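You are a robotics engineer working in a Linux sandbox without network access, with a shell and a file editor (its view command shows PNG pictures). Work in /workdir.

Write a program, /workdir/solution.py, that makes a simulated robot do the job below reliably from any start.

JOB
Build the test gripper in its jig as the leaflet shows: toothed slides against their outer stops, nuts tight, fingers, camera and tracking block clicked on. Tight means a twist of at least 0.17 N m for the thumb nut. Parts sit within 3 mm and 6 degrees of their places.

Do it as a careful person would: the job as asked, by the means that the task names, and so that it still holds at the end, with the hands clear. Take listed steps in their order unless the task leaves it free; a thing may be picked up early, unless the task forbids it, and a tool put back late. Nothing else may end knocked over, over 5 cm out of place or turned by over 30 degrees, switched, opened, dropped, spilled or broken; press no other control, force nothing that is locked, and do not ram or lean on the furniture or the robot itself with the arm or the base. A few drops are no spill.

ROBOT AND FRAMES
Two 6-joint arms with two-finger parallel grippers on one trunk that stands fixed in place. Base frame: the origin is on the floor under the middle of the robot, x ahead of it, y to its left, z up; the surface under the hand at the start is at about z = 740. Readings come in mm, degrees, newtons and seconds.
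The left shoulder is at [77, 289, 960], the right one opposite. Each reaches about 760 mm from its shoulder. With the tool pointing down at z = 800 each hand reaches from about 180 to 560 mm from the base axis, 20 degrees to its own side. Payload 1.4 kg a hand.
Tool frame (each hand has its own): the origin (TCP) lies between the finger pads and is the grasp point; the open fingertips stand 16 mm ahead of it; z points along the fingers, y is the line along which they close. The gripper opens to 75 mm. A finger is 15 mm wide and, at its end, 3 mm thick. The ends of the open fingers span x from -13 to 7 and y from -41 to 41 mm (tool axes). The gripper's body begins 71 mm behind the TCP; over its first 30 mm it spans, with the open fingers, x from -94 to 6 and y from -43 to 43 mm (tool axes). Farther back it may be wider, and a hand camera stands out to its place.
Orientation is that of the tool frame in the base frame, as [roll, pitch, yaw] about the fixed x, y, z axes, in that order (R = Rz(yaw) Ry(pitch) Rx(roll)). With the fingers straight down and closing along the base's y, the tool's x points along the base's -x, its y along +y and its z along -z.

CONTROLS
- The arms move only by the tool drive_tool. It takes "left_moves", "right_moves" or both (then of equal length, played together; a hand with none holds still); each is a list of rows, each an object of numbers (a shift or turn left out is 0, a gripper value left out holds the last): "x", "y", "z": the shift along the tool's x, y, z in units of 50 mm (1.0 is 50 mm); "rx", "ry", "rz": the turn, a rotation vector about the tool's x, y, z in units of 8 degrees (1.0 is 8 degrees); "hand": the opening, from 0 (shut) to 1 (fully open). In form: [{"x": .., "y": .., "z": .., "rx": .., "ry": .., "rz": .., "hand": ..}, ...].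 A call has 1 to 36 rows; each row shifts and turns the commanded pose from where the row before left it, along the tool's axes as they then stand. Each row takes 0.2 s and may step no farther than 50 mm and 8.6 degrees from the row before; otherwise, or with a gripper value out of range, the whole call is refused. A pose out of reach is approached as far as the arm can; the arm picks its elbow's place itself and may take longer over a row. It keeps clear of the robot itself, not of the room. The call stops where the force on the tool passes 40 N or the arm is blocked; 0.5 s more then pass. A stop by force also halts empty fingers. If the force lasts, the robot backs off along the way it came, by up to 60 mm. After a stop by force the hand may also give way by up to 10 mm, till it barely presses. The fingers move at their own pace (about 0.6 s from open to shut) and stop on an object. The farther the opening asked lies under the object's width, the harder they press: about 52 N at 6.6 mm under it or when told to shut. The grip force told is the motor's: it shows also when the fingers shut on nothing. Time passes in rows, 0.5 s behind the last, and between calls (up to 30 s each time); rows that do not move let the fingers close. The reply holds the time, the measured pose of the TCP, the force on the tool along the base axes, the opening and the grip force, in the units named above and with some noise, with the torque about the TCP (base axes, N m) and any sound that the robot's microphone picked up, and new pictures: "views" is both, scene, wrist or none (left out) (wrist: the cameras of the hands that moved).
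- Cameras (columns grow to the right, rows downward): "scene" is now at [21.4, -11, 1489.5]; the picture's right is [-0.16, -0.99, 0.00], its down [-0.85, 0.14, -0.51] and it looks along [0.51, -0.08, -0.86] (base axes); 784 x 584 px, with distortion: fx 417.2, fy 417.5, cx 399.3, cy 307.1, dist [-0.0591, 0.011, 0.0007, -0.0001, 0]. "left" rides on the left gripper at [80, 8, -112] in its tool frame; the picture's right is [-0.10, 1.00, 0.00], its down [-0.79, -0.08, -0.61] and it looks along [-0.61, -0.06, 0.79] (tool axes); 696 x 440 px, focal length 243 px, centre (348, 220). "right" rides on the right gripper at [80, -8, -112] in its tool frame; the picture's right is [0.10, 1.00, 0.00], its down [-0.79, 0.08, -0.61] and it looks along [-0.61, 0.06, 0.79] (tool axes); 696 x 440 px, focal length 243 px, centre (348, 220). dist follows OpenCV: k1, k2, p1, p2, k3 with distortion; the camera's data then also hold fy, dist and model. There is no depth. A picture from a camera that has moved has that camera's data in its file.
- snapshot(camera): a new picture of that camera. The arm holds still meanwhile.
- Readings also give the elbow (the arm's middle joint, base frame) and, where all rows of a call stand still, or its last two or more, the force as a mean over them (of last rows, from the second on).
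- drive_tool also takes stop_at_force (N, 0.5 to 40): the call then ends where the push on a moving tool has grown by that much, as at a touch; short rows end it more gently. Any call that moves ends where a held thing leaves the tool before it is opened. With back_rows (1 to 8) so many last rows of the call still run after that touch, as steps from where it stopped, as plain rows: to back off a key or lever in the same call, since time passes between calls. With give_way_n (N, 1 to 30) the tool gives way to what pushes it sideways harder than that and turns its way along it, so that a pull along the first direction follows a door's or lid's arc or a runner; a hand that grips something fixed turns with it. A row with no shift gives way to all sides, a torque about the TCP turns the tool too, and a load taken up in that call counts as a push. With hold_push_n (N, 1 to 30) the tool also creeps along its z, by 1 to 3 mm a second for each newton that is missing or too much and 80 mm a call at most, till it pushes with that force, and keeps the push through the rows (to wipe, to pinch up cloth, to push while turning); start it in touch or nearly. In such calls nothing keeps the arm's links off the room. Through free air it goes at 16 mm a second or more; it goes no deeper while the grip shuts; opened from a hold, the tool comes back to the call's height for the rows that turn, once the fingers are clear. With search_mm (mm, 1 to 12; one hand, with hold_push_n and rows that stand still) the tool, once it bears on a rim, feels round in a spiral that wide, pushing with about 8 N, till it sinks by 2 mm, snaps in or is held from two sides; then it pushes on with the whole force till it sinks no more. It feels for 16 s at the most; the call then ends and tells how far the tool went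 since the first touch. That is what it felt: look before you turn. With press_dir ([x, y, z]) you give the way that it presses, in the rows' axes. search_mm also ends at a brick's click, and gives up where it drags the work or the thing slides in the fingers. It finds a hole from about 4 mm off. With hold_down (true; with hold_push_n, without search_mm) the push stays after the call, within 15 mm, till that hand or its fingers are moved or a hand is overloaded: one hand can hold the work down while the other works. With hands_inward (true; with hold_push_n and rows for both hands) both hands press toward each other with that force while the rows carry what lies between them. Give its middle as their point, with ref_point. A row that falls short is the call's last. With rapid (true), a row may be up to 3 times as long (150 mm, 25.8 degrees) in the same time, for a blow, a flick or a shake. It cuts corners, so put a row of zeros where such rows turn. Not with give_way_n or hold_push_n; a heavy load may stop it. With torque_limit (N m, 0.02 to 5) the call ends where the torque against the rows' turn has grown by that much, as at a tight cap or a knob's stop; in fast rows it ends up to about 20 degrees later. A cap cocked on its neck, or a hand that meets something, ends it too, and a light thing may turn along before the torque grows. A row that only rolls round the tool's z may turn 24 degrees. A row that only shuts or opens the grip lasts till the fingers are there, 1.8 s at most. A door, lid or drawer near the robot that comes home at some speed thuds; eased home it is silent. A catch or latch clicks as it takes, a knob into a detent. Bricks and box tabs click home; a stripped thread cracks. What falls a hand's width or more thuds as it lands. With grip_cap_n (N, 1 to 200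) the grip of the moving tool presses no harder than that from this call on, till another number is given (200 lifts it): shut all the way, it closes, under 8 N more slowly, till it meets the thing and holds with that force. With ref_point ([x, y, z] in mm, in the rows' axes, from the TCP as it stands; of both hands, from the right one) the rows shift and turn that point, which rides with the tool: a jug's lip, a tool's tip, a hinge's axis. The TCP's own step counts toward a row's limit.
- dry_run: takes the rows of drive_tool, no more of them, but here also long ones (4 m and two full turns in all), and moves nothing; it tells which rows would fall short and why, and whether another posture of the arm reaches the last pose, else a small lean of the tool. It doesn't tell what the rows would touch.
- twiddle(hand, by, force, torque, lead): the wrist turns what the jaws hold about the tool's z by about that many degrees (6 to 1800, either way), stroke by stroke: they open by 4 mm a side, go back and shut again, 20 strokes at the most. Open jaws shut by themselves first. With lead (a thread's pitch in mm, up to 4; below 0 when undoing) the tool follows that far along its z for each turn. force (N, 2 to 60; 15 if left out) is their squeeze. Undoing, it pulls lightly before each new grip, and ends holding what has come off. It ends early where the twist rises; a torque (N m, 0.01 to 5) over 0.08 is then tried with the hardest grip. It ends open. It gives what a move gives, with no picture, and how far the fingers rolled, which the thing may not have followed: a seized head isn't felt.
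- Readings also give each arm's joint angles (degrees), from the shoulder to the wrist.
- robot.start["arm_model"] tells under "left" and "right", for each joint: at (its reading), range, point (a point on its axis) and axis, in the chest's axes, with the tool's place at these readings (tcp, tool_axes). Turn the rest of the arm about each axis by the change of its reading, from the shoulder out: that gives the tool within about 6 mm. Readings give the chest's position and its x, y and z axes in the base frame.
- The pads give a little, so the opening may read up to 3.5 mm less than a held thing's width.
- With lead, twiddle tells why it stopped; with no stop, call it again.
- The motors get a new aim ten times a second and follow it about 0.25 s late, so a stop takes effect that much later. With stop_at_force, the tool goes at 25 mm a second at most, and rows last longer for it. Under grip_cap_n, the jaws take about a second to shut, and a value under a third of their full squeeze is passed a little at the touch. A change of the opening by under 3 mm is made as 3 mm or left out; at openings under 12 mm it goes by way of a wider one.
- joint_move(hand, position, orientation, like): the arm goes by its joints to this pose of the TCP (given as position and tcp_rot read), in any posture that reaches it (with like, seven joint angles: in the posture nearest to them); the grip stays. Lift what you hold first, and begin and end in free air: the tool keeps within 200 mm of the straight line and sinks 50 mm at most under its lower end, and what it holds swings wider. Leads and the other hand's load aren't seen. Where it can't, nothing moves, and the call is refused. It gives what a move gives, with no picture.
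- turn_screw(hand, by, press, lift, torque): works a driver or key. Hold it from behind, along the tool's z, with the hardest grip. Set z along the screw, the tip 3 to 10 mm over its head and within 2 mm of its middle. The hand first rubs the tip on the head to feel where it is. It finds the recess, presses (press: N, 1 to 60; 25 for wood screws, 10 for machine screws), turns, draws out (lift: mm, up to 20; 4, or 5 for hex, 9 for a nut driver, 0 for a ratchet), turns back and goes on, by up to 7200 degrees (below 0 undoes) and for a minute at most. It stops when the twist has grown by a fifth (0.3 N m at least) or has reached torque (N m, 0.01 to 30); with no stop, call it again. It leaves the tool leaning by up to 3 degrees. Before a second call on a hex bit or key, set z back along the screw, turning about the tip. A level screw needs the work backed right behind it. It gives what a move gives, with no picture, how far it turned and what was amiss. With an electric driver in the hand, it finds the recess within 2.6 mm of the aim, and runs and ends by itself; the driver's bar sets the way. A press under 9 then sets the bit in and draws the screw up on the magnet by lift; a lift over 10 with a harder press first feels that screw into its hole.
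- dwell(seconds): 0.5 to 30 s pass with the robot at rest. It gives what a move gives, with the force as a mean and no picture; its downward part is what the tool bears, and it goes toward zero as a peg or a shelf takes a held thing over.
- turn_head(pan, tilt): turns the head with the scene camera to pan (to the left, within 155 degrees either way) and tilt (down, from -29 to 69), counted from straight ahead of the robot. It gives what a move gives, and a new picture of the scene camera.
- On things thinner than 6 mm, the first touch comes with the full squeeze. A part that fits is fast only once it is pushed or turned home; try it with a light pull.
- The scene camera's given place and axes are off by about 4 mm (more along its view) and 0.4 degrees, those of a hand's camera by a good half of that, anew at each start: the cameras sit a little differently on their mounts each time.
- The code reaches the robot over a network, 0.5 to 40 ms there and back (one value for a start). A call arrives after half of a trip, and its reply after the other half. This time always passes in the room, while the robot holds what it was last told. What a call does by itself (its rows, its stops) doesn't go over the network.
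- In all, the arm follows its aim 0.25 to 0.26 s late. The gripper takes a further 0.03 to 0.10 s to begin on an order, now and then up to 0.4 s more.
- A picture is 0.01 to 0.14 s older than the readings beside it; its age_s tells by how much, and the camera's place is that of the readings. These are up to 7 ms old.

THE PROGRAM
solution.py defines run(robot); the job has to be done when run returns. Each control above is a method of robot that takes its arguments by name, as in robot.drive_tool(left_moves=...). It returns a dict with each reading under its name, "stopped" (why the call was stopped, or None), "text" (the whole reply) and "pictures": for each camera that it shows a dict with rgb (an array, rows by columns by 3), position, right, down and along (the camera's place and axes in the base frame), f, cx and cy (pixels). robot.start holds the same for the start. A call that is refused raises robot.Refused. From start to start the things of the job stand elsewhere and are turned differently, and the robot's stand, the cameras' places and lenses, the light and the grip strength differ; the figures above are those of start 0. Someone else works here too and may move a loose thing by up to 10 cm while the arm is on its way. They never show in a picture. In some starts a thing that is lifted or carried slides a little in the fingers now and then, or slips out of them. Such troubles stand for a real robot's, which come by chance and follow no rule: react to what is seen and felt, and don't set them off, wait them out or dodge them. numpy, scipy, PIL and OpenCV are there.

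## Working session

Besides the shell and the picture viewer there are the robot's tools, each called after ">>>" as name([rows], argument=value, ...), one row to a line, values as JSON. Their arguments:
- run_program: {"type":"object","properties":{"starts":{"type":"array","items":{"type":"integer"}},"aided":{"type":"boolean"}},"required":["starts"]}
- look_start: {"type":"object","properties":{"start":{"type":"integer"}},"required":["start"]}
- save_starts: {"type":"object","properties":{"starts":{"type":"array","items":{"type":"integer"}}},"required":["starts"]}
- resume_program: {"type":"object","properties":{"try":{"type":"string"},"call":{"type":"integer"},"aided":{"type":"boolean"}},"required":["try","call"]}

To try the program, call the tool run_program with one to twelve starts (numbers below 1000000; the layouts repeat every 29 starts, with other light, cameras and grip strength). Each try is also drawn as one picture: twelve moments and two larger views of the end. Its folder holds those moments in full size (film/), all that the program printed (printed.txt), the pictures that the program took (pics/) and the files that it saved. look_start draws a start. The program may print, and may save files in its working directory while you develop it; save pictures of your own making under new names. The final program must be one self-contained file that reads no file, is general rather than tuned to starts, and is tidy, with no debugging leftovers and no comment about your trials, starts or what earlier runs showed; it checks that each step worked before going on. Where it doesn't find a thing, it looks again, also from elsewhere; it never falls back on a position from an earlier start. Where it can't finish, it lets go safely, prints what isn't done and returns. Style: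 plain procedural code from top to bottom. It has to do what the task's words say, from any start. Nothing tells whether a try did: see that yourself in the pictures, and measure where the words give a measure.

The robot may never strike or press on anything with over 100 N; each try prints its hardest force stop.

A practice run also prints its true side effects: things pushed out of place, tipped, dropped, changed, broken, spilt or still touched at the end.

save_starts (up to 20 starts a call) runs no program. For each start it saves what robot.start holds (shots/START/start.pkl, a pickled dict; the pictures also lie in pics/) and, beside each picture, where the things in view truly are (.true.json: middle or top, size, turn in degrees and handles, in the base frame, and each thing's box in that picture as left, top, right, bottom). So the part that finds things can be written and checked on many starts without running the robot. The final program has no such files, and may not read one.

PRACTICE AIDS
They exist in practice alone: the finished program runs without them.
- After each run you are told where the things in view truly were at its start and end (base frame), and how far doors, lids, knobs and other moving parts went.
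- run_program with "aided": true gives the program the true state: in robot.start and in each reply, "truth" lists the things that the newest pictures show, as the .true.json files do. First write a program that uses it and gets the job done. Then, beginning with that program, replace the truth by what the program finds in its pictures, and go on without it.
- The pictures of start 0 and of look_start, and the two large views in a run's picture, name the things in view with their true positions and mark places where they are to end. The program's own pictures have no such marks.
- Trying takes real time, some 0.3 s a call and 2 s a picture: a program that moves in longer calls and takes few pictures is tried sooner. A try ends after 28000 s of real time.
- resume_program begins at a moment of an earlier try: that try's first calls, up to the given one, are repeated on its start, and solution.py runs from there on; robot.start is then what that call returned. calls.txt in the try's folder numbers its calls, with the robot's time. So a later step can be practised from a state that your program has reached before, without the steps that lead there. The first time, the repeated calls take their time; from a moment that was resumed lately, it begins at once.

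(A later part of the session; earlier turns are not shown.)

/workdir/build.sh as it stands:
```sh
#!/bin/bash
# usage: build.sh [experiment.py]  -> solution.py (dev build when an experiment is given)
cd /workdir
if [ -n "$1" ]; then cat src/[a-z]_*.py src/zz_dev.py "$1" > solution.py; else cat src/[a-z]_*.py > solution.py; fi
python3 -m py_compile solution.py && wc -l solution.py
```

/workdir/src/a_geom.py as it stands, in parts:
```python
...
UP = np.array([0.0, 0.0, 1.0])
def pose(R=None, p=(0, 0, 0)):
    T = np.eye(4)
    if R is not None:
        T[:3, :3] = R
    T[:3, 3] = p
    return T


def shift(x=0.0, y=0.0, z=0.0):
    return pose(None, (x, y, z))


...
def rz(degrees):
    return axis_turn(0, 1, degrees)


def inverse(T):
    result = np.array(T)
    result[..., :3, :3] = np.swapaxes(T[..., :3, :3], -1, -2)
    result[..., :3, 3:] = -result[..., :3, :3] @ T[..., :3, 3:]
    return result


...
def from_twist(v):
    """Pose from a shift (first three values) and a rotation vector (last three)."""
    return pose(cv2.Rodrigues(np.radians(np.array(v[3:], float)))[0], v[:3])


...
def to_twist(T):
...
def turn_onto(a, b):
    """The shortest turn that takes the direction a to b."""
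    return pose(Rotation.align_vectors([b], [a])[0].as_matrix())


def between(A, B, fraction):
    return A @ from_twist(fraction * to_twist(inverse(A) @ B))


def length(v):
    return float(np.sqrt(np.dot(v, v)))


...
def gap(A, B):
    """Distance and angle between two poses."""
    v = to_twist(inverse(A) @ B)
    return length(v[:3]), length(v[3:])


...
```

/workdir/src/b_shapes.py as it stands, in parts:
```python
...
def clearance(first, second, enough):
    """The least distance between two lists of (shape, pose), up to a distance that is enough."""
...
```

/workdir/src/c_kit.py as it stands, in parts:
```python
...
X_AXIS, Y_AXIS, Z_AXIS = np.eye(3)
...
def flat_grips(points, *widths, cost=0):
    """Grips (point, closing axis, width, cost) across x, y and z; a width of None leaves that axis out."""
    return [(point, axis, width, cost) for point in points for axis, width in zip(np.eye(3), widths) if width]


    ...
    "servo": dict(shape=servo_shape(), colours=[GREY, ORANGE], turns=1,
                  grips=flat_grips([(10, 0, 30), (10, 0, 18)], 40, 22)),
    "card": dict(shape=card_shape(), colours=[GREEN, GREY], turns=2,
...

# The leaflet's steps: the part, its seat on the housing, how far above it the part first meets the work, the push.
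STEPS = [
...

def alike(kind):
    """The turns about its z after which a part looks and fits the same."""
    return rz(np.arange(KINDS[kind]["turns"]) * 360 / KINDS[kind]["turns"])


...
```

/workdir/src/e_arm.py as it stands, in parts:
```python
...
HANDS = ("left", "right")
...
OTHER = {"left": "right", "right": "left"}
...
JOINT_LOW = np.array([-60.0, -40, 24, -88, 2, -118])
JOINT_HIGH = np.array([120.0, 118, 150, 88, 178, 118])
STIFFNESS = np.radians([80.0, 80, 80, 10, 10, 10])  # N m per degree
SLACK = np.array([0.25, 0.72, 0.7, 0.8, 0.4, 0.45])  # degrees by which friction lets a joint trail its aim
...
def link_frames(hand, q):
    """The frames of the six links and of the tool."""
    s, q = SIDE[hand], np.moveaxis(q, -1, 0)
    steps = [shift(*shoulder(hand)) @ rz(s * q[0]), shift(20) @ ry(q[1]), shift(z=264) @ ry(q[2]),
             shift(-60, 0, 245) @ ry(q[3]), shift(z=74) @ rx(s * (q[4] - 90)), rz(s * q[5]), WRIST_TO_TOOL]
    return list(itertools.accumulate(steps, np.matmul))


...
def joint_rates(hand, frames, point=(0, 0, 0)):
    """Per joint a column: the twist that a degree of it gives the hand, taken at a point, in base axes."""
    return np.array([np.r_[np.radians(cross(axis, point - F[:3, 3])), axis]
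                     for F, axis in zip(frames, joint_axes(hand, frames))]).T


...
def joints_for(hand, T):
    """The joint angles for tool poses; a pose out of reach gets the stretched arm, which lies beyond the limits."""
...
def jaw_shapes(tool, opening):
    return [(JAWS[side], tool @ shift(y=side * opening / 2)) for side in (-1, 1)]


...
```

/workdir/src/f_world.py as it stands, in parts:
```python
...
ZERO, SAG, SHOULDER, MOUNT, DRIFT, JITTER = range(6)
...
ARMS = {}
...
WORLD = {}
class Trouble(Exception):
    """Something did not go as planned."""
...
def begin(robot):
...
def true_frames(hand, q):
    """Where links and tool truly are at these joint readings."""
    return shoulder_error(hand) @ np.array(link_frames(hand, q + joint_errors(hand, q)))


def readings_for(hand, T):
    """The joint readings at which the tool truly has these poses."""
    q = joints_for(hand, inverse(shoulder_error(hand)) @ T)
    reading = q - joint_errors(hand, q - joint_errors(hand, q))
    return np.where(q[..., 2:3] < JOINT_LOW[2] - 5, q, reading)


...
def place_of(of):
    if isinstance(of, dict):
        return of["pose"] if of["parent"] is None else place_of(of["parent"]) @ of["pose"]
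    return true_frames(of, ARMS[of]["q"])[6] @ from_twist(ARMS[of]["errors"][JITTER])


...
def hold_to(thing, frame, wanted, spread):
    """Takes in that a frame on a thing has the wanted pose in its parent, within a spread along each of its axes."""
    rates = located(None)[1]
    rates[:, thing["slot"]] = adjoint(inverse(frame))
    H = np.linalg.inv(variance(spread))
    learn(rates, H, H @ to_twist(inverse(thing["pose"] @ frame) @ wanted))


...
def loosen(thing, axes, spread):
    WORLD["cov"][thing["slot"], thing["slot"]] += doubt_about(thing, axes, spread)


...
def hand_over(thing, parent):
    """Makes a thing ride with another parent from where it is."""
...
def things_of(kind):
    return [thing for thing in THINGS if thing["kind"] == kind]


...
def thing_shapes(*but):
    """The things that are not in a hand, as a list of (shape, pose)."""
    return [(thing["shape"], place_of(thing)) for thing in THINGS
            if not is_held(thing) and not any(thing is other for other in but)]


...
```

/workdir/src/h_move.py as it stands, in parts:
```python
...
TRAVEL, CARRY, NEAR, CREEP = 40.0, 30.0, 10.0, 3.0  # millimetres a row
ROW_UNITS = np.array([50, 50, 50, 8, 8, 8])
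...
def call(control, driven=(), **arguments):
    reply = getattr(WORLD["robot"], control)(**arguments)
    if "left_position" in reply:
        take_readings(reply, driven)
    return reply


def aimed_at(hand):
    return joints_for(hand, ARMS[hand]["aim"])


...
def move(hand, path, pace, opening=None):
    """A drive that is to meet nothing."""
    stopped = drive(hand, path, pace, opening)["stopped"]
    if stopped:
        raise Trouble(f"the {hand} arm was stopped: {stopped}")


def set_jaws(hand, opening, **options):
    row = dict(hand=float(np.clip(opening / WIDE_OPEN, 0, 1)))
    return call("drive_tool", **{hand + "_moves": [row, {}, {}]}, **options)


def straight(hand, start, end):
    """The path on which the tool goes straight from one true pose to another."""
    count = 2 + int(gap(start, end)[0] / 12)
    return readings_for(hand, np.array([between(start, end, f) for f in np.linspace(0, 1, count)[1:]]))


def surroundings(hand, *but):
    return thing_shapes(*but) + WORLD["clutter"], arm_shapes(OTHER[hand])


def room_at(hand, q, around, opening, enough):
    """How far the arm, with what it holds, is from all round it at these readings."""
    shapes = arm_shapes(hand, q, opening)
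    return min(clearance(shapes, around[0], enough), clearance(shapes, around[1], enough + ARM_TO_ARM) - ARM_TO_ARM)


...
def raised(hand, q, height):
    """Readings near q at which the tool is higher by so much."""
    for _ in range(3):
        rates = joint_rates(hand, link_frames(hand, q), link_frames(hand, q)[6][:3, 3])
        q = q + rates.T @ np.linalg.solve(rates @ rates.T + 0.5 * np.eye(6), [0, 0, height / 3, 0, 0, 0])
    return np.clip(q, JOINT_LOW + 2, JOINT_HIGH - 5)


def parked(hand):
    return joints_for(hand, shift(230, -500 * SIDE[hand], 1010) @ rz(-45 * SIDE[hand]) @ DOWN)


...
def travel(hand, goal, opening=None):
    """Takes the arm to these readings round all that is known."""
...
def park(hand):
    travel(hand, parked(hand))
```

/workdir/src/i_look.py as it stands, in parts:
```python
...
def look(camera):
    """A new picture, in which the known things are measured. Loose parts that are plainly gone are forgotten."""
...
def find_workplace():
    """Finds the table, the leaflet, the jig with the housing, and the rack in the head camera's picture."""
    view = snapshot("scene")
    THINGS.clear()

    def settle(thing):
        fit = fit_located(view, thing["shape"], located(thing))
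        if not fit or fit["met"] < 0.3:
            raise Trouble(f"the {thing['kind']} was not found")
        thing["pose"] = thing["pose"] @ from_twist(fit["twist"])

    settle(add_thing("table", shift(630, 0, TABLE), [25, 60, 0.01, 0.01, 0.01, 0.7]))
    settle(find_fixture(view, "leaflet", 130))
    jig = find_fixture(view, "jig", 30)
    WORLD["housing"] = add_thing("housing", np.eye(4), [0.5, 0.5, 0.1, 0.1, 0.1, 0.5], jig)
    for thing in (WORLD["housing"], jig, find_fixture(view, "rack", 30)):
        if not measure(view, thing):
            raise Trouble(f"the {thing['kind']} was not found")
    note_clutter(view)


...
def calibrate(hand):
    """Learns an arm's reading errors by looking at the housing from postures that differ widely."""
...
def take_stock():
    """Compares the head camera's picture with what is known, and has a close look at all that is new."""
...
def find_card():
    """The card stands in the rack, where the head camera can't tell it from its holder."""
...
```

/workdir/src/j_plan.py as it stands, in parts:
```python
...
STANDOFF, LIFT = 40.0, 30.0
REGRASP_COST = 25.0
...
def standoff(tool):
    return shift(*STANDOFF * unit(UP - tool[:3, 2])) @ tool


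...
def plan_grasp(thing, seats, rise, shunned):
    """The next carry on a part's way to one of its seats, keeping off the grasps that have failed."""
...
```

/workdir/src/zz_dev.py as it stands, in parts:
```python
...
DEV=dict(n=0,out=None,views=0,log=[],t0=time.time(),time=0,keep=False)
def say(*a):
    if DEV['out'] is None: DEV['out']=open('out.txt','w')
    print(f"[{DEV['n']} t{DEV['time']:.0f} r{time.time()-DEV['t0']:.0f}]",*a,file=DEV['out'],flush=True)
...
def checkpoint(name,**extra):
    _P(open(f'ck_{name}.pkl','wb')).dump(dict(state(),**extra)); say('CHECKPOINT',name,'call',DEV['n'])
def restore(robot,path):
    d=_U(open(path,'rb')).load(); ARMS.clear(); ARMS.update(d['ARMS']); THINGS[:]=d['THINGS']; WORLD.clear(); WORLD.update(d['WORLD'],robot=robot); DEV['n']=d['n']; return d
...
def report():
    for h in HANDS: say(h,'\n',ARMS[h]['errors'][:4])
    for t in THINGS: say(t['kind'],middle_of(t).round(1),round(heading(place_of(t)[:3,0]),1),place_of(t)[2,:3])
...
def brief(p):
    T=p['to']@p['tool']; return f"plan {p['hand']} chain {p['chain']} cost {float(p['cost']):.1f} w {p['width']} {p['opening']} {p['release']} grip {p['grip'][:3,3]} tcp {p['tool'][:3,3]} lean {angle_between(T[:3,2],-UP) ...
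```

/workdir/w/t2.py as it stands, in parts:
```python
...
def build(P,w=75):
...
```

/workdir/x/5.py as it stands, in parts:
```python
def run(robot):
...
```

```bash
cd /workdir
cat > src/k_work.py <<'E'
# ---------------------------------------------------------------------------
# Taking hold of a part, setting it down and letting go
# The joints trail their aim by friction. After a run-up they do so alike each time, so it can be allowed for.
# ---------------------------------------------------------------------------


def run_up(hand, near, goal, opening):
    """A joint offset from which every joint comes to near the way it goes on to the goal."""
    q, around = readings_for(hand, near), surroundings(hand)
    back = readings_for(hand, between(near, goal, -1 / gap(near, goal)[0])) - q
    for distance in (15, 25, 35):
        offset = np.where(back > 0, 1, -1) * np.maximum(distance * np.abs(back), 2 * SLACK + 0.3)
        offset = np.clip(q + offset, JOINT_LOW + 1, JOINT_HIGH - 1) - q
        if room_at(hand, q + offset, around, opening, 10.0) > 5:
            break
    return offset


def note_lag(hand):
    ARMS[hand]["lag"] = ARMS[hand]["q"] - aimed_at(hand)


def line_up(hand, near, goal, opening=None):
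    """Goes to near on the way to a goal, with a run-up, and notes the lag."""
    q = readings_for(hand, near)
    ARMS[hand]["run-up"] = run_up(hand, near, goal, opening)
    travel(hand, q + ARMS[hand]["run-up"], opening)
    move(hand, [q], NEAR)
    note_lag(hand)


def close_in(hand, near, goal):
    """Goes back to repeat the run-up, and on through near to the goal."""
    arm, q = ARMS[hand], readings_for(hand, near)
    path = np.vstack([q, q + arm["run-up"], q, straight(hand, near, goal)])
    move(hand, path - arm["lag"], NEAR)


def go_straight(hand, goal, pace=NEAR):
    move(hand, straight(hand, place_of(hand), goal), pace)


def tool_for(thing, T):
    """The pose to ask of a hand so that the part it holds comes to a pose."""
    return T @ inverse(from_twist(ARMS[thing["parent"]]["errors"][JITTER]) @ thing["pose"])


def reach_for(thing, plan):
    """Sets the open jaws round a part."""
    hand, before = plan["hand"], place_of(thing)
    park(OTHER[hand])
    line_up(hand, standoff(before @ plan["tool"]), before @ plan["tool"], plan["opening"])
    look(hand)
    if not thing["seen"] or gap(before, place_of(thing))[0] > 6:
        raise Trouble(f"the {thing['kind']} is not where it was")
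    for allowed in (1.3, 1.8, 3.0):
        goal = place_of(thing) @ plan["tool"]
        close_in(hand, standoff(goal), goal)
        note_lag(hand)
        look(hand)
        say('  at grasp: miss',to_twist(inverse(place_of(thing) @ plan["tool"]) @ place_of(hand)),'lag',ARMS[hand]['lag'])
        miss = gap(place_of(thing) @ plan["tool"], place_of(hand))[0]
        if thing["seen"] is False or miss > 8:
            break
        if miss < allowed:
            return
    raise Trouble(f"the jaws did not get round the {thing['kind']}")


def grip(thing, plan):
    """Shuts the jaws on a part, which they centre and turn square to themselves."""
    hand = plan["hand"]
    set_jaws(hand, 0)
    say('  width',ARMS[hand]["opening"],plan["width"],DEV['last'][hand+'_grasp_force'])
    if not -5 < ARMS[hand]["opening"] - plan["width"] < 2.5:
        raise Trouble(f"the jaws did not close on the {thing['kind']} as planned")
    hand_over(thing, hand)
    loosen(thing, place_of(hand), [0.25, 3, 0.25, 4, 1, 4])
    frame = thing["pose"] @ plan["grip"]
    pinched = turn_onto(frame[:3, 1], Y_AXIS) @ frame
    pinched[:3, 3] = frame[:3, 3] * [1, 0, 1]
    hold_to(thing, plan["grip"], pinched, [50, 0.3, 50, 1.5, 50, 1.5])
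    ARMS[hand]["width"] = ARMS[hand]["opening"]


def check_hold(thing):
    """Looks at the part in the hand; returns whether it has slid."""
    hand, before = thing["parent"], thing["pose"]
    look(hand)
    if ARMS[hand]["opening"] < ARMS[hand]["width"] - 3:
        raise Trouble(f"the {thing['kind']} slipped out of the hand")
    distance, angle = gap(before, thing["pose"])
    return distance > 1.5 or angle > 1.5


def pick(thing, plan):
    hand = plan["hand"]
    reach_for(thing, plan)
    grip(thing, plan)
    go_straight(hand, shift(z=plan["lift"]) @ place_of(hand))
    check_hold(thing)
    say('  in hand',thing['seen'],to_twist(plan["tool"] @ thing["pose"]),np.sqrt(np.diag(WORLD['cov'])[thing['slot']]))


def let_go(thing, opening, falls=0.0):
    """Opens the jaws, draws them back and looks at the part, which may fall by so much."""
    hand = thing["parent"]
    hand_over(thing, None)
    set_jaws(hand, opening)
    thing["pose"] = shift(z=-falls) @ thing["pose"]
    loosen(thing, np.eye(4), [0.7, 0.7, 0.7 + falls / 3, 1.5, 1.5, 1.5])
    go_straight(hand, standoff(place_of(hand)))
    look(hand)


def set_down(thing, T, opening):
    """Stands a held part on the table."""
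    hand = thing["parent"]
    for _ in range(3):
        line_up(hand, tool_for(thing, shift(z=15) @ T), tool_for(thing, T))
        if not check_hold(thing):
            break
    close_in(hand, tool_for(thing, shift(z=15) @ T), tool_for(thing, shift(z=-2.5) @ T))
    let_go(thing, opening)


# ---------------------------------------------------------------------------
# Fitting a part into its seat
# ---------------------------------------------------------------------------

HOVER, DIP = 8.0, 4.5  # how far above the work the run-up ends, and how far into it a first try goes
PECKS = [(0, 0), (0, 0), (0.8, 0), (-0.8, 0), (0, 0.8), (0, -0.8), (1, 1), (-1, -1), (1, -1), (-1, 1)]


def seat_of(step, turn=np.eye(4)):
    return place_of(WORLD["built"][step["on"]]) @ step["seat"] @ turn


def miss_of(thing, step):
    """How a part stands as against the nearest of its seats: a shift and a turn in the seat's axes."""
    return min((to_twist(inverse(seat) @ place_of(thing)) for seat in seat_of(step, alike(step["kind"]))),
               key=lambda twist: length(twist[3:]))


def loaded(hand, q, point, force, torque=(0, 0, 0)):
    """The aim with which an arm that is held at q bears on a point with a force and a torque, in base axes."""
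    rates = joint_rates(hand, true_frames(hand, q), point)
    torques = np.degrees(rates[:3].T @ force) / 1000 + rates[3:].T @ torque
    return q + torques * (1 / STIFFNESS + np.maximum(ARMS[hand]["errors"][SAG], 0))


def enter(thing, step, turn, peck):
    """One try at starting a held part into its seat; returns whether it went in."""
    hand, entry = thing["parent"], step["entry"]

    def at(height):
        return tool_for(thing, shift(*peck, height) @ seat_of(step, turn))

    for _ in range(4):
        close_in(hand, at(entry + HOVER), at(entry + 4))
        note_lag(hand)
        slid = check_hold(thing)
        say('  hover',peck,miss_of(thing,step),ARMS[hand]['lag'])
        if not slid:
            break
    close_in(hand, at(entry + HOVER), at(entry - DIP))
    check_hold(thing)
    say('  dip',miss_of(thing,step))
    return miss_of(thing, step)[2] < entry - DIP / 2


def bear_down(thing, step, turn, height, force):
    """Leads a held part down to a height over its seat and pushes it there, then takes the load off."""
    hand = thing["parent"]
    goal = tool_for(thing, shift(z=height) @ seat_of(step, turn))
    path = straight(hand, place_of(hand), goal) - ARMS[hand]["lag"]
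    move(hand, path, NEAR)
    say('  down',miss_of(thing,step),ARMS[hand]['force'])
    if force:
        move(hand, [loaded(hand, path[-1], place_of(thing)[:3, 3], -force * UP)], NEAR)
        say('  pushed',miss_of(thing,step),ARMS[hand]['force'])
        move(hand, [loaded(hand, path[-1], place_of(thing)[:3, 3], -1.0 * UP)], TRAVEL)
    check_hold(thing)
    say('  eased',miss_of(thing,step),ARMS[hand]['force'])


def lowest_hold(thing, step, turn, opening):
    """How far over its seat a part has to be let go for the jaws to stay clear of the work."""
    around = thing_shapes()
    for height in np.arange(0, step["drop"], 1.0):
        tool = shift(z=height) @ seat_of(step, turn) @ inverse(thing["pose"])
        if all(clearance(jaw_shapes(tool, width), around, 1.0) > 0.7 for width in (ARMS[thing["parent"]]["opening"], opening)):
            return height
    return step["drop"]


def put_in(thing, step, plan):
    """Fits a held part into its seat and lets go of it."""
    hand, turn = thing["parent"], alike(step["kind"])[plan["seat"]]
    for _ in range(3):
        near = tool_for(thing, shift(z=step["entry"] + HOVER + 3) @ seat_of(step, turn))
        line_up(hand, near, shift(z=-10) @ near)
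        if not check_hold(thing):
            break
    for peck in PECKS:
        if enter(thing, step, turn, peck):
            height = lowest_hold(thing, step, turn, plan["release"])
            bear_down(thing, step, turn, height, 0)
            if miss_of(thing, step)[2] > height + 1.2 or step["push"] > 10:
                bear_down(thing, step, turn, height, step["push"])
            if miss_of(thing, step)[2] < height + 2:
                return let_go(thing, plan["release"], max(0.0, miss_of(thing, step)[2]))
    raise Trouble(f"the {step['label']} does not go in")


def is_seated(thing, step):
    miss = miss_of(thing, step)
    say('  seated?',thing['seen'],miss)
    return bool(thing["seen"]) and length(miss[:2]) < 2 and abs(miss[2]) < 1.5 and length(miss[3:]) < 3.5


def build_on(thing, step):
    """Notes a part as part of the work."""
    mate = WORLD["built"][step["on"]]
    hand_over(thing, mate)
    seat = min(step["seat"] @ alike(step["kind"]), key=lambda seat: gap(seat, thing["pose"])[1])
    hold_to(thing, np.eye(4), seat, [0.3, 0.3, 0.3, 0.4, 0.4, 0.7])
    WORLD["built"][step["label"]] = thing
    loosen(WORLD["housing"], np.eye(4), [0.3, 0.3, 0.03, 0.05, 0.05, 0.2])


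def fetch(step, shunned):
    """Picks up a part for a step in a way that lets it be fitted; returns it with the plan."""
    for _ in range(5):
        seats = list(shift(z=step["drop"]) @ seat_of(step, alike(step["kind"])))
        parts = [thing for thing in things_of(step["kind"]) if thing["parent"] is None]
        plans = [(plan_grasp(thing, seats, step["entry"] + 25 - step["drop"], shunned), thing) for thing in parts]
        plan, thing = min(plans, key=lambda pair: pair[0]["cost"] + REGRASP_COST * pair[0]["chain"])
        plan["lift"] = LIFT
        say(step['label'],brief(plan))
        pick(thing, plan)
        if plan["seat"] is not None:
            return thing, plan
        set_down(thing, plan["to"], plan["release"])
        say('  set down',thing['seen'],to_twist(inverse(plan['to'])@place_of(thing)))
    raise Trouble(f"the {step['label']} could not be taken in a useful way")


E
python3 - <<'E'
s=open('/workdir/src/c_kit.py').read()
old=s[s.index("# The leaflet's steps"):s.index("def alike(kind)")]
new='''

def leaflet_step(label, kind, on, seat, entry, push, drop=0):
    """A part with its seat on an earlier one, how far above the seat it first meets the work, the push it may need,
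    and from how far above the seat it may be let go."""
    return dict(label=label, kind=kind, on=on, seat=seat, entry=entry, push=push, drop=drop)


STEPS = [
    leaflet_step("servo", "servo", "housing", shift(0, 0, 11), 23, 6, 10),
    leaflet_step("driver card", "card", "housing", shift(-28, 0, 12), 22, 6, 5),
    leaflet_step("guide deck", "deck", "housing", shift(0, 0, 34), 38, 6),
    leaflet_step("pinion", "pinion", "servo", shift(0, 0, 39), 13, 6, 3),
    leaflet_step("left slide", "slide", "housing", rz(180) @ shift(38.2, 0, 50), 8, 5, 2),
    leaflet_step("right slide", "slide", "housing", shift(38.2, 0, 50), 8, 5, 2),
    leaflet_step("cover", "cover", "housing", shift(0, 0, 58), 18, 6),
    leaflet_step("far thumb nut", "nut", "housing", shift(0, 38, 62), 10, 4),
    leaflet_step("near thumb nut", "nut", "housing", shift(0, -38, 62), 10, 4),
    leaflet_step("tracking block", "block", "housing", shift(-70, 0, 34), 10, 25),
    leaflet_step("wrist camera", "camera", "housing", shift(70, 0, 34), 10, 25),
    leaflet_step("left finger", "finger", "left slide", shift(0, 0, 13.4), 12, 25),
    leaflet_step("right finger", "finger", "right slide", shift(0, 0, 13.4), 12, 25),
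    leaflet_step("left fingertip", "tip", "left finger", shift(-9, 0, 38.6), 16, 25),
    leaflet_step("right fingertip", "tip", "right finger", shift(-9, 0, 38.6), 16, 25),
]


'''
s=s.replace("\n"+old,new)
s=s.replace("grips=flat_grips([(10, 0, 30), (10, 0, 18)], 40, 22)),","grips=flat_grips([(10, 0, 26)], 40, 22) + flat_grips([(10, 0, 30)], 40, 22, cost=3)),")
open('/workdir/src/c_kit.py','w').write(s)
s=open('/workdir/src/i_look.py').read()
s=s.replace('''[0.5, 0.5, 0.1, 0.1, 0.1, 0.5], jig)
''','''[0.5, 0.5, 0.1, 0.1, 0.1, 0.5], jig)
    WORLD["built"] = dict(housing=WORLD["housing"])
''')
open('/workdir/src/i_look.py','w').write(s)
E
cat > x/main.py <<'E'
def steps_from(first,last):
    for i in range(first,last):
        step=STEPS[i]
        thing,plan=fetch(step,[])
        checkpoint(f'held{i}',plan=plan)
        put_in(thing,step,plan)
        if not is_seated(thing,step): raise Trouble('not seated')
        build_on(thing,step)
        checkpoint(f'done{i}')
def setup(robot):
    begin(robot)
    for h in HANDS: move(h,[raised(h,ARMS[h]['q'],40),parked(h)],TRAVEL)
    call('turn_head',pan=0,tilt=57)
    find_workplace()
    for h in HANDS: calibrate(h)
    take_stock()
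    find_card()
    checkpoint('stock')
    report()
E
cat > mk <<'E'
#!/bin/bash
# mk 'python statements' : dev build whose run() executes them
cd /workdir; (cat x/main.py; echo "def run(robot):"; echo "    try:"; echo "$1" | sed 's/^/        /'; echo "    except Exception: say(traceback.format_exc())") > x/tmp.py; ./build.sh x/tmp.py
E
chmod +x mk; ./mk 'setup(robot); steps_from(0,7)'
```

```text
2159 solution.py
```

>>> run_program(starts=[0,2])

```text
start 0: the program ran to its end; ended at 208 s after 107 calls; force stops 0; side effects: none; picture: runs/020_start0/film.png
truly, at the start (base frame, mm): servo motor middle [341.0, -209.0, 766.0], turned 135.0 degrees; driver card middle [615.0, -264.0, 762.0], turned -90.0 degrees; guide deck middle [688.0, 214.0, 752.0], turned -138.0 degrees; brass pinion middle [502.0, 133.0, 749.0], turned -148.0 degrees; toothed slide middle [422.0, -191.0, 753.0], turned 32.0 degrees; toothed slide middle [359.0, -365.0, 753.0], turned -116.0 degrees; slotted cover middle [396.0, 163.0, 748.0], turned 18.0 degrees; rubber fingertip middle [346.0, -150.0, 749.0], turned -43.0 degrees; rubber fingertip middle [670.0, -91.0, 749.0], turned -125.0 degrees; thumb nut middle [460.0, -68.0, 748.0], turned -145.0 degrees; gripper finger middle [545.0, -303.0, 748.0], turned -102.0 degrees; thumb nut middle [387.0, -92.0, 748.0], turned 98.0 degrees; gripper finger middle [538.0, -441.0, 748.0], turned 98.0 degrees; wrist camera middle [475.0, -410.0, 752.0], turned 175.0 degrees; tracking block middle [491.0, 211.0, 752.0], turned 39.0 degrees; tennis ball middle [389.0, 310.0, 777.0], turned -92.0 degrees
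truly, at the end (base frame, mm): servo motor middle [544.0, -80.0, 776.0], turned -90.0 degrees; driver card middle [544.0, -45.0, 767.0], turned -90.0 degrees; guide deck middle [688.0, 214.0, 752.0], turned -138.0 degrees; brass pinion middle [502.0, 133.0, 749.0], turned -148.0 degrees; toothed slide middle [422.0, -191.0, 753.0], turned 32.0 degrees; slotted cover middle [396.0, 163.0, 748.0], turned 18.0 degrees; rubber fingertip middle [346.0, -150.0, 749.0], turned -43.0 degrees; rubber fingertip middle [670.0, -91.0, 749.0], turned -125.0 degrees; thumb nut middle [460.0, -68.0, 748.0], turned -145.0 degrees; gripper finger middle [545.0, -303.0, 748.0], turned -102.0 degrees; thumb nut middle [387.0, -92.0, 748.0], turned 98.0 degrees; tracking block middle [491.0, 211.0, 752.0], turned 39.0 degrees; gripper housing middle [545.0, -70.0, 779.0], turned -90.0 degrees; tennis ball middle [389.0, 310.0, 777.0], turned -92.0 degrees; gripper leaflet middle [880.0, -62.0, 873.0], turned -87.0 degrees; small grey dish middle [389.0, 310.0, 750.0], turned -92.0 degrees

start 2: the program ran to its end; ended at 313 s after 166 calls; force stops 0; side effects: gr card is still touched; picture: runs/020_start2/film.png
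truly, at the start (base frame, mm): servo motor middle [365.0, 228.0, 766.0], turned 83.0 degrees; driver card middle [615.0, -264.0, 762.0], turned -90.0 degrees; guide deck middle [408.0, 48.0, 752.0], turned 68.0 degrees; brass pinion middle [417.0, 338.0, 749.0], turned 13.0 degrees; toothed slide middle [496.0, -272.0, 753.0], turned 32.0 degrees; toothed slide middle [527.0, -416.0, 753.0], turned 123.0 degrees; slotted cover middle [619.0, 89.0, 748.0], turned 177.0 degrees; rubber fingertip middle [415.0, -243.0, 749.0], turned -100.0 degrees; rubber fingertip middle [424.0, -130.0, 749.0], turned -11.0 degrees; thumb nut middle [461.0, -173.0, 748.0], turned -161.0 degrees; gripper finger middle [599.0, -358.0, 753.0], turned 131.0 degrees; thumb nut middle [344.0, -147.0, 748.0], turned 63.0 degrees; gripper finger middle [639.0, -411.0, 751.0], turned -86.0 degrees; wrist camera middle [453.0, -332.0, 752.0], turned 14.0 degrees; tracking block middle [364.0, 171.0, 752.0], turned 165.0 degrees; gripper housing middle [545.0, -70.0, 779.0], turned -90.0 degrees
truly, at the end (base frame, mm): servo motor middle [545.0, -80.0, 776.0], turned -90.0 degrees; driver card middle [548.0, -37.0, 792.0], turned -90.0 degrees; guide deck middle [408.0, 48.0, 752.0], turned 68.0 degrees; brass pinion middle [417.0, 338.0, 749.0], turned 13.0 degrees; toothed slide middle [496.0, -272.0, 753.0], turned 32.0 degrees; slotted cover middle [619.0, 89.0, 748.0], turned 177.0 degrees; rubber fingertip middle [415.0, -243.0, 749.0], turned -100.0 degrees; rubber fingertip middle [424.0, -130.0, 749.0], turned -11.0 degrees; thumb nut middle [461.0, -173.0, 748.0], turned -161.0 degrees; thumb nut middle [344.0, -147.0, 748.0], turned 63.0 degrees; wrist camera middle [453.0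, -332.0, 752.0], turned 14.0 degrees; tracking block middle [364.0, 171.0, 752.0], turned 165.0 degrees; gripper housing middle [545.0, -70.0, 779.0], turned -90.0 degrees; gripper leaflet middle [825.0, -164.0, 873.0], turned -91.0 degrees; tennis ball middle [535.0, 351.0, 777.0], turned -71.0 degrees; small grey dish middle [535.0, 351.0, 750.0], turned -71.0 degrees
```

```bash
cd /workdir; cat > o <<'E'
#!/bin/bash
# o [run-prefix] [width]: out.txt after the stock checkpoint, without look lines unless L=1
d=$(ls -d /workdir/runs/${1}* | tail -1); echo $d
if grep -q 'CHECKPOINT stock' $d/out.txt; then sed -n '/CHECKPOINT stock/,$p' $d/out.txt; else cat $d/out.txt; fi | grep -v '^ \[\|\] \(left\|right\) $\|\] [a-z]* \[[- 0-9.]*\] [-0-9.]* \[' | { if [ -z "$L" ]; then grep -v '   look '; else cat; fi; } | cut -c1-${2:-220}
E
./o 020_start0; ./o 020_start2 | head -70
```

```text
/workdir/runs/020_start0
[55 t138 r67] CHECKPOINT stock call 55
[55 t138 r67] servo plan right chain 1 cost 16.4 w 22 40 40 grip [10.  0. 26.] tcp [15.3  -0.   32.18] lean 30 q [ 19.  58.  62.  46.  61. -65.]
[60 t145 r70]   at grasp: miss [ 0.09  0.18  0.97 -0.09  0.39 -0.04] lag [ 0.02 -0.14 -0.45  0.38 -0.06  0.13]
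[61 t147 r70]   width 21.6 22 52.0
[63 t148 r71]   in hand True [ 0.16  0.11  1.26 -0.   -0.18 -0.08] [0.5  0.35 0.46 0.44 0.54 0.54]
[63 t148 r71] CHECKPOINT held0 call 63
[68 t158 r77]   hover (0, 0) [-0.63  1.43 28.1  -0.23  0.16 -0.25] [-0.27 -0.12 -0.25  0.3  -0.25 -0.04]
[70 t161 r78]   dip [-0.39 -0.24 18.14  0.08 -0.24  0.28]
[71 t162 r79]   down [-0.59 -0.27 10.6   0.07 -0.15  0.27] [ 0.7 -0.7  0.8]
[72 t162 r80]   eased [-0.3  -0.45 10.66  0.07 -0.19  0.34] [ 0.7 -0.7  0.8]
[75 t165 r81]   seated? True [-0.38  0.41  0.39  0.67 -0.15  1.42]
[75 t165 r81] CHECKPOINT done0 call 75
[75 t165 r81] driver card plan right chain 1 cost 6.1 w 8 26 20 grip [ 0.  0. 31.] tcp [ 0.   -5.3  37.18] lean 30 q [ 31.  51.  75.  24. 104.  31.]
[80 t173 r84]   at grasp: miss [-0.22  0.6   0.5   0.24  0.43 -0.19] lag [ 0.21 -0.18  0.04  0.3   0.3   0.16]
[81 t175 r84]   width 7.2 8 52.2
[83 t176 r86]    SLID card [ 0.7  -0.79 -1.42  0.63 -1.21  0.62] 0.6417415783447402 0.8274624361824391
[83 t176 r86]   in hand True [ 0.66 -0.94 -1.08  1.05 -1.18  0.59] [0.29 2.44 1.15 1.01 0.47 0.55]
[83 t176 r86] CHECKPOINT held1 call 83
[88 t184 r90]   hover (0, 0) [-0.25  0.   25.72 -0.12  0.22 -0.12] [-0.23 -0.12 -0.77  0.47 -0.28 -0.24]
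[90 t187 r91]   dip [ 0.67 -0.61 21.52  0.01 -0.1   0.06]
[92 t190 r93]   hover (0, 0) [-0.18 -0.69 26.45  0.09  0.1  -0.16] [-0.15 -0.44 -0.18  0.08 -0.2  -0.14]
[94 t192 r94]   dip [-1.44  3.11 22.35  0.27  0.15 -0.01]
[96 t195 r96]   hover (0.8, 0) [ 0.    1.26 27.01 -0.12 -0.17  0.19] [-0.16 -0.35 -0.7   0.58 -0.25 -0.45]
[98 t198 r98]   dip [-1.38  2.48 22.48  0.54  0.6  -0.17]
[100 t201 r100]   hover (-0.8, 0) [ 0.85  0.61 25.62  0.03  0.28 -0.35] [-0.18 -0.28 -0.72  0.4  -0.46 -0.26]
[102 t203 r102]   dip [ 1.66 -0.9  15.32  0.13 -0.24  0.06]
[103 t205 r102]   down [ 1.15 -0.62  2.77  0.03 -0.36  0.11] [-0.7 -1.5  2.6]
[104 t205 r103]   eased [ 1.56 -0.75  3.05  0.05 -0.34  0.06] [-0.7 -1.5  2.6]
[107 t208 r104]   seated? True [ 2.14 -1.12 -1.12 -0.02  0.5   0.43]
[107 t208 r104] Traceback (most recent call last):
  File "solution.py", line 2158, in run
    setup(robot); steps_from(0,7)
                  ~~~~~~~~~~^^^^^
  File "solution.py", line 2143, in steps_from
    if not is_seated(thing,step): raise Trouble('not seated')
                                  ^^^^^^^^^^^^^^^^^^^^^^^^^^^
<run_path>.Trouble: not seated

/workdir/runs/020_start2
[74 t175 r93] CHECKPOINT stock call 74
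[74 t175 r94] servo plan left chain 2 cost 0.2 w 40 58 58 grip [10.  0. 26.] tcp [10.   1.5 30. ] lean 0 q [ 53.  55.  72.  56.  87. -95.]
[80 t188 r98]   at grasp: miss [-0.14 -0.97  0.7   0.36  0.35  0.13] lag [-0.24 -0.09 -0.37  0.4   0.22 -0.4 ]
[81 t189 r99]   width 39.5 40 55.8
[83 t191 r100]   in hand True [ 0.15 -0.    0.9  -0.4  -0.37  0.04] [0.26 0.38 0.66 0.4  0.34 0.51]
[90 t204 r107]   set down True [ 1.11 -0.19  0.15 -0.05 -0.45 -0.21]
[90 t204 r108] servo plan right chain 1 cost 5.2 w 40 58 58 grip [10.  0. 26.] tcp [10.   -4.15 33.  ] lean 20 q [26. 53. 68. 35. 97. 25.]
[96 t219 r112]   at grasp: miss [ 2.72 -2.15 -0.38  0.01  0.56 -0.26] lag [ 0.31  0.05 -0.19  0.46  0.4   0.17]
[98 t223 r114]   at grasp: miss [-3.29 -0.35 -2.02 -0.12 -0.42  0.3 ] lag [ 0.15 -0.27 -0.45  0.58  0.28  0.35]
[100 t227 r115]   at grasp: miss [ 1.23 -0.27  0.91 -0.01  0.02 -0.15] lag [ 0.18 -0.19 -0.13  0.17  0.3   0.25]
[101 t228 r115]   width 39.5 40 56.1
[103 t230 r116]   in hand True [ 0.01  0.91  1.43  0.15 -0.02 -0.11] [0.26 0.41 0.49 0.43 0.36 0.65]
[103 t230 r116] CHECKPOINT held0 call 103
[108 t237 r121]   hover (0, 0) [ 1.86  1.37 28.39  0.02 -0.27  0.02] [-0.14 -0.19 -0.01  0.26 -0.2  -0.13]
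[110 t240 r123]   dip [-0.11 -0.23 17.27 -0.03  0.06  0.31]
[111 t241 r123]   down [-0.49  0.03 10.59  0.07  0.04  0.11] [ 0.7 -0.1  1.5]
[112 t241 r124]   eased [-0.5   0.29 11.05  0.05  0.09  0.14] [ 0.7 -0.1  1.5]
[115 t244 r125]   seated? True [-0.55  0.06  1.09  0.21  0.51  0.4 ]
[115 t244 r125] CHECKPOINT done0 call 115
[115 t244 r125] driver card plan right chain 1 cost 5.9 w 8 26 20 grip [ 0.  0. 31.] tcp [ 0.   -5.3  37.18] lean 30 q [ 32.  50.  77.  21. 104.  29.]
[120 t251 r128]   at grasp: miss [-0.29  0.55  0.29  0.23  0.06  0.31] lag [ 0.13 -0.38  0.2   0.43  0.26  0.5 ]
[121 t252 r128]   width 7.0 8 56.1
[123 t254 r130]   in hand True [ 0.46 -0.42 -0.01 -0.07 -0.83 -0.37] [0.26 0.57 0.47 0.73 0.44 0.52]
[123 t254 r130] CHECKPOINT held1 call 123
[128 t262 r134]   hover (0, 0) [-0.55  1.77 28.71  0.09  0.11 -0.06] [-0.25 -0.27 -0.76  0.59 -0.35 -0.11]
[130 t264 r135]   dip [ 0.39 -0.25 21.84  0.12  0.03  0.07]
[132 t267 r137]   hover (0, 0) [ 0.42 -2.22 24.42 -0.15  0.06  0.27] [-0.24 -0.59  0.11  0.05 -0.55 -0.29]
[134 t270 r139]   dip [-2.82  3.8  22.52  0.64  0.27 -0.11]
[136 t272 r140]   hover (0.8, 0) [ 0.42  1.49 25.5   0.05 -0.1  -0.14] [-0.24 -0.55  0.05  0.01 -0.39 -0.26]
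[138 t275 r142]   dip [-1.48  2.62 22.49  0.15  0.11  0.05]
[140 t278 r143]   hover (-0.8, 0) [-1.77 -0.67 25.96 -0.09 -0.01  0.23] [-0.11 -0.31 -0.49  0.35 -0.43 -0.37]
[142 t281 r145]    SLID card [-0.04  1.05  0.74  4.55  0.2  -0.17] 0.7298346504425526 0.7920994230634708
[142 t281 r145]   dip [ 1.21  1.36 22.08  4.69  0.13 -0.43]
[144 t283 r146]   hover (0, 0.8) [-0.03  1.16 25.28 -0.45  0.06 -0.45] [-0.23  0.12 -1.19  0.75 -0.25 -0.15]
[146 t286 r148]   dip [-2.3   4.4  23.36  0.96  0.66  0.29]
[148 t289 r150]   hover (0, -0.8) [ 1.72 -1.78 24.65 -0.3   0.16  0.18] [-0.34 -0.28 -0.29  0.27 -0.49 -0.29]
[150 t291 r151]   dip [ 1.24  0.22 22.44 -0.04 -0.39 -0.26]
[152 t294 r153]   hover (1, 1) [-2.15  1.35 26.91 -0.02  0.04 -0.12] [-0.23 -0.28 -0.59  0.46 -0.33 -0.09]
[154 t297 r154]   dip [-3.09  4.06 23.27  0.63  0.51  0.3 ]
[156 t300 r156]   hover (-1, -1) [ 1.95 -1.13 25.01 -0.2   0.08  0.35] [-0.33 -0.4  -0.24  0.19 -0.57 -0.42]
[158 t302 r158]   dip [-1.38  0.91 23.21  0.46  0.17 -0.14]
[160 t305 r160]   hover (1, -1) [ 0.81 -0.24 24.76  0.08 -0.1  -0.2 ] [-0.11 -0.7   0.54 -0.4  -0.23 -0.11]
[162 t308 r162]   dip [ 1.09  1.96 22.32 -0.09 -0.05  0.23]
[164 t310 r164]   hover (-1, 1) [-1.06  0.76 27.11 -0.43 -0.01 -0.05] [-0.28 -0.24 -0.75  0.62 -0.4  -0.19]
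[166 t313 r165]   dip [-5.48  3.87 22.61  0.8   0.58  0.15]
[166 t313 r165] Traceback (most recent call last):
  File "solution.py", line 2158, in run
    setup(robot); steps_from(0,7)
                  ~~~~~~~~~~^^^^^
  File "solution.py", line 2142, in steps_from
    put_in(thing,step,plan)
    ~~~~~~^^^^^^^^^^^^^^^^^
  File "solution.py", line 2043, in put_in
    raise Trouble(f"the {step['label']} does not go in")
<run_path>.Trouble: the driver card does not go in
```

```bash
cd /workdir; cat > x/6.py <<'E'
def rows_to(h,qs):
    arm=ARMS[h]; aims=[arm['aim']]+list(link_frames(h,np.array(qs))[6])
    rows=[dict(zip(("x", "y", "z", "rx", "ry", "rz"), (to_twist(inverse(a) @ b) / ROW_UNITS).tolist())) for a,b in zip(aims,aims[1:])]
    r=call('drive_tool',[h],**{h+'_moves':rows}); arm['aim']=aims[-1]; return r
def run(robot):
    restore(robot,'/workdir/runs/020_start2/ck_stock.pkl')
    try:
        h='right'; q=raised(h,np.array([32,50,77,21,104,29.]),70); travel(h,q)
        T=link_frames(h,q)[6]; down=joints_for(h,shift(z=-10)@T)-q; say('down',down,q)
        rng=np.random.default_rng(0)
        def test(name,f,n=7,scramble=np.ones(6)):
            E=[];P=[]
            for k in range(n):
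                before=ARMS[h]['q'].copy()
                goal=f(rng.normal(size=6)*scramble)
                E.append(ARMS[h]['q']-goal); P.append(link_frames(h,ARMS[h]['q'])[6][:3,3]-link_frames(h,goal)[6][:3,3])
            say(name,'\n   mean',np.mean(E,0),np.mean(P,0),'\n   sd  ',np.std(E,0,ddof=1),np.std(P,0,ddof=1))
        s=np.array([1,1,1,-1,1,1.])
        def approach(amp,rows,pause,tail=0):
            def f(r):
                g=q+0.3*r; rows_to(h,[q+0.8*r]*2)
                b=g-s*amp
                rows_to(h,[(g+b)/2,b]+[b]*pause+list(np.linspace(b,g,rows+1)[1:])+[g]*(1+tail)); return g
            return f
        A=2*SLACK+0.3
        test('small 2rows nopause',approach(A,2,0))
        test('small 2rows pause',approach(A,2,3))
        test('big 1row pause',approach(A*1.6,1,3))
        test('big 2rows pause',approach(A*1.6,2,3))
        test('big 4rows pause',approach(A*1.6,4,3))
        test('big 8rows pause',approach(A*1.6,8,3))
        test('big 4rows pause tail',approach(A*1.6,4,3,5))
        W=np.array([0,0,0,1,1,1.])
        def wrist(amp,rows,pause):
            def f(r):
                g=q+0.3*r*W; b=g-s*amp*W
                rows_to(h,[b]+[b]*pause+list(np.linspace(b,g,rows+1)[1:])+[g]); return g
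            return f
        test('wrist 1row',wrist(A*1.3,1,2)); test('wrist 2rows',wrist(A*1.3,2,2)); test('wrist 4rows',wrist(A*1.3,4,2))
        for k in range(5):
            approach(A*1.6,3,3)(rng.normal(size=6)); a=ARMS[h]['q'].copy(); g=aimed_at(h)+[0,0.8,0,0,0,0]
            rows_to(h,[g,g]); say('j2 stroke',ARMS[h]['q']-a)
    except Exception: say(traceback.format_exc())
E
./build.sh x/6.py
```

```text
2179 solution.py
```

>>> resume_program(try="020_start2", call=74)

```text
start 2: the program ran to its end; ended at 400 s after 135 calls; force stops 0; side effects: none; picture: runs/021_start2/film.png
truly, at the start (base frame, mm): servo motor middle [365.0, 228.0, 766.0], turned 83.0 degrees; driver card middle [615.0, -264.0, 762.0], turned -90.0 degrees; guide deck middle [408.0, 48.0, 752.0], turned 68.0 degrees; brass pinion middle [417.0, 338.0, 749.0], turned 13.0 degrees; toothed slide middle [496.0, -272.0, 753.0], turned 32.0 degrees; toothed slide middle [527.0, -416.0, 753.0], turned 123.0 degrees; slotted cover middle [619.0, 89.0, 748.0], turned 177.0 degrees; rubber fingertip middle [415.0, -243.0, 749.0], turned -100.0 degrees; rubber fingertip middle [424.0, -130.0, 749.0], turned -11.0 degrees; thumb nut middle [461.0, -173.0, 748.0], turned -161.0 degrees; gripper finger middle [599.0, -358.0, 753.0], turned 131.0 degrees; thumb nut middle [344.0, -147.0, 748.0], turned 63.0 degrees; gripper finger middle [639.0, -411.0, 751.0], turned -86.0 degrees; wrist camera middle [453.0, -332.0, 752.0], turned 14.0 degrees; tracking block middle [364.0, 171.0, 752.0], turned 165.0 degrees; gripper housing middle [545.0, -70.0, 779.0], turned -90.0 degrees
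truly, at the end (base frame, mm): servo motor middle [365.0, 228.0, 766.0], turned 83.0 degrees; driver card middle [615.0, -264.0, 762.0], turned -90.0 degrees; guide deck middle [408.0, 48.0, 752.0], turned 68.0 degrees; brass pinion middle [417.0, 338.0, 749.0], turned 13.0 degrees; toothed slide middle [496.0, -272.0, 753.0], turned 32.0 degrees; toothed slide middle [527.0, -416.0, 753.0], turned 123.0 degrees; slotted cover middle [619.0, 89.0, 748.0], turned 177.0 degrees; rubber fingertip middle [415.0, -243.0, 749.0], turned -100.0 degrees; rubber fingertip middle [424.0, -130.0, 749.0], turned -11.0 degrees; thumb nut middle [461.0, -173.0, 748.0], turned -161.0 degrees; gripper finger middle [599.0, -358.0, 753.0], turned 131.0 degrees; thumb nut middle [344.0, -147.0, 748.0], turned 63.0 degrees; gripper finger middle [639.0, -411.0, 751.0], turned -86.0 degrees; wrist camera middle [453.0, -332.0, 752.0], turned 14.0 degrees; tracking block middle [364.0, 171.0, 752.0], turned 165.0 degrees; gripper housing middle [545.0, -70.0, 779.0], turned -90.0 degrees
```

```bash
cd /workdir; ./o
```

```text
/workdir/runs/021_start2
[75 t178 r39] down [-0.    0.65  1.24 -1.88  0.   -0.  ] [ 32.06  41.86  76.39  26.51 104.11  28.5 ]
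[89 t195 r43] small 2rows nopause 
   mean [-0.15 -0.26 -0.29  0.11 -0.23 -0.29] [ 1.58 -0.09  3.94] 
   sd   [0.12 0.15 0.33 0.34 0.09 0.15] [0.41 1.09 1.29]
[103 t216 r48] small 2rows pause 
   mean [-0.24 -0.23 -0.61  0.36 -0.28 -0.39] [ 2.4  -0.49  5.04] 
   sd   [0.13 0.27 0.35 0.33 0.15 0.16] [0.58 1.38 2.31]
[117 t236 r53] big 1row pause 
   mean [-0.26 -0.26 -0.47  0.33 -0.22 -0.27] [ 2.11 -1.04  4.52] 
   sd   [0.12 0.12 0.39 0.34 0.12 0.2 ] [0.4  1.09 1.55]
[131 t257 r58] big 2rows pause 
   mean [-0.26 -0.39 -0.26  0.26 -0.32 -0.27] [ 1.55 -1.12  4.65] 
   sd   [0.14 0.21 0.33 0.26 0.15 0.15] [0.41 1.18 1.54]
[145 t281 r63] big 4rows pause 
   mean [-0.19 -0.2  -0.55  0.51 -0.41 -0.26] [ 1.24 -0.14  4.17] 
   sd   [0.1  0.16 0.37 0.13 0.11 0.13] [1.16 0.91 0.82]
[159 t311 r69] big 8rows pause 
   mean [-0.25 -0.33 -0.24  0.18 -0.41 -0.27] [ 1.43 -0.7   4.  ] 
   sd   [0.08 0.13 0.28 0.16 0.12 0.11] [0.7  0.81 0.75]
[173 t342 r76] big 4rows pause tail 
   mean [-0.26 -0.09 -0.91  0.78 -0.42 -0.24] [ 2.03 -0.43  4.85] 
   sd   [0.12 0.19 0.29 0.14 0.17 0.11] [0.8  0.99 0.26]
[180 t352 r79] wrist 1row 
   mean [-0.13  0.02 -0.67  0.88 -0.38 -0.27] [ 0.03 -0.39  2.2 ] 
   sd   [0.08 0.08 0.28 0.39 0.05 0.12] [0.87 0.72 1.11]
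[187 t364 r81] wrist 2rows 
   mean [-0.04  0.22 -0.77  0.93 -0.31 -0.13] [-0.33  0.32  0.85] 
   sd   [0.05 0.04 0.14 0.16 0.13 0.13] [0.45 0.72 0.88]
[194 t379 r84] wrist 4rows 
   mean [-0.01  0.19 -0.44  0.67 -0.31 -0.12] [-0.98  0.25 -0.44] 
   sd   [0.08 0.06 0.26 0.26 0.11 0.17] [0.86 1.08 1.25]
[197 t383 r85] j2 stroke [-0.06  0.81  0.15 -0.03 -0.03  0.19]
[200 t388 r86] j2 stroke [ 0.01  1.   -0.04  0.03 -0.14  0.12]
[203 t392 r87] j2 stroke [-0.03  1.58 -0.52  0.43  0.04  0.  ]
[206 t396 r88] j2 stroke [ 0.01  0.76  0.2  -0.08  0.11  0.31]
[209 t400 r89] j2 stroke [-0.11  0.55  0.62 -0.48 -0.05  0.08]
```

```bash
cd /workdir; python3 - <<'E'
s=open('x/6.py').read()
s=s[:s.index("        rng=np")]+'''
        s=np.array([1,1,1,-1,1,1.]); A=2*SLACK+0.3
        def show(n,r): say(n,np.array(r[h+'_position'])-T[:3,3],np.array(r[h+'_tcp_rot']),np.array(r[h+'_joint angles']),ARMS[h]['q']-q)
        for k in range(6): show('still',rows_to(h,[q,q]))
        for k in range(8):
            b=q-s*A*1.6; show('same',rows_to(h,[(q+b)/2,b,b,b]+list(np.linspace(b,q,5)[1:])+[q]))
        for k in range(4): show('still',rows_to(h,[q,q]))
        for k in range(16):
            r=rows_to(h,[q+np.array([0.1*k,0,0,0,0,0])]*2); show('j1 %.1f'%(0.1*k),r)
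        for k in range(12):
            r=rows_to(h,[q+np.array([1.5,0,0,0,0.15*k,0])]*2); show('j5 %.2f'%(0.15*k),r)
    except Exception: say(traceback.format_exc())
'''
open('x/6.py','w').write(s)
E
./build.sh x/6.py
```

```text
2157 solution.py
```

>>> resume_program(try="020_start2", call=74)

```text
start 2: the program ran to its end; ended at 231 s after 47 calls; force stops 0; side effects: none; picture: runs/022_start2/film.png
truly, at the start (base frame, mm): servo motor middle [365.0, 228.0, 766.0], turned 83.0 degrees; driver card middle [615.0, -264.0, 762.0], turned -90.0 degrees; guide deck middle [408.0, 48.0, 752.0], turned 68.0 degrees; brass pinion middle [417.0, 338.0, 749.0], turned 13.0 degrees; toothed slide middle [496.0, -272.0, 753.0], turned 32.0 degrees; toothed slide middle [527.0, -416.0, 753.0], turned 123.0 degrees; slotted cover middle [619.0, 89.0, 748.0], turned 177.0 degrees; rubber fingertip middle [415.0, -243.0, 749.0], turned -100.0 degrees; rubber fingertip middle [424.0, -130.0, 749.0], turned -11.0 degrees; thumb nut middle [461.0, -173.0, 748.0], turned -161.0 degrees; gripper finger middle [599.0, -358.0, 753.0], turned 131.0 degrees; thumb nut middle [344.0, -147.0, 748.0], turned 63.0 degrees; gripper finger middle [639.0, -411.0, 751.0], turned -86.0 degrees; wrist camera middle [453.0, -332.0, 752.0], turned 14.0 degrees; tracking block middle [364.0, 171.0, 752.0], turned 165.0 degrees; gripper housing middle [545.0, -70.0, 779.0], turned -90.0 degrees
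truly, at the end (base frame, mm): servo motor middle [365.0, 228.0, 766.0], turned 83.0 degrees; driver card middle [615.0, -264.0, 762.0], turned -90.0 degrees; guide deck middle [408.0, 48.0, 752.0], turned 68.0 degrees; brass pinion middle [417.0, 338.0, 749.0], turned 13.0 degrees; toothed slide middle [496.0, -272.0, 753.0], turned 32.0 degrees; slotted cover middle [619.0, 89.0, 748.0], turned 177.0 degrees; rubber fingertip middle [415.0, -243.0, 749.0], turned -100.0 degrees; rubber fingertip middle [424.0, -130.0, 749.0], turned -11.0 degrees; thumb nut middle [461.0, -173.0, 748.0], turned -161.0 degrees; gripper finger middle [599.0, -358.0, 753.0], turned 131.0 degrees; thumb nut middle [344.0, -147.0, 748.0], turned 63.0 degrees; gripper finger middle [639.0, -411.0, 751.0], turned -86.0 degrees; tracking block middle [364.0, 171.0, 752.0], turned 165.0 degrees; gripper housing middle [545.0, -70.0, 779.0], turned -90.0 degrees; gripper leaflet middle [825.0, -164.0, 873.0], turned -91.0 degrees; tennis ball middle [535.0, 351.0, 777.0], turned -71.0 degrees
```

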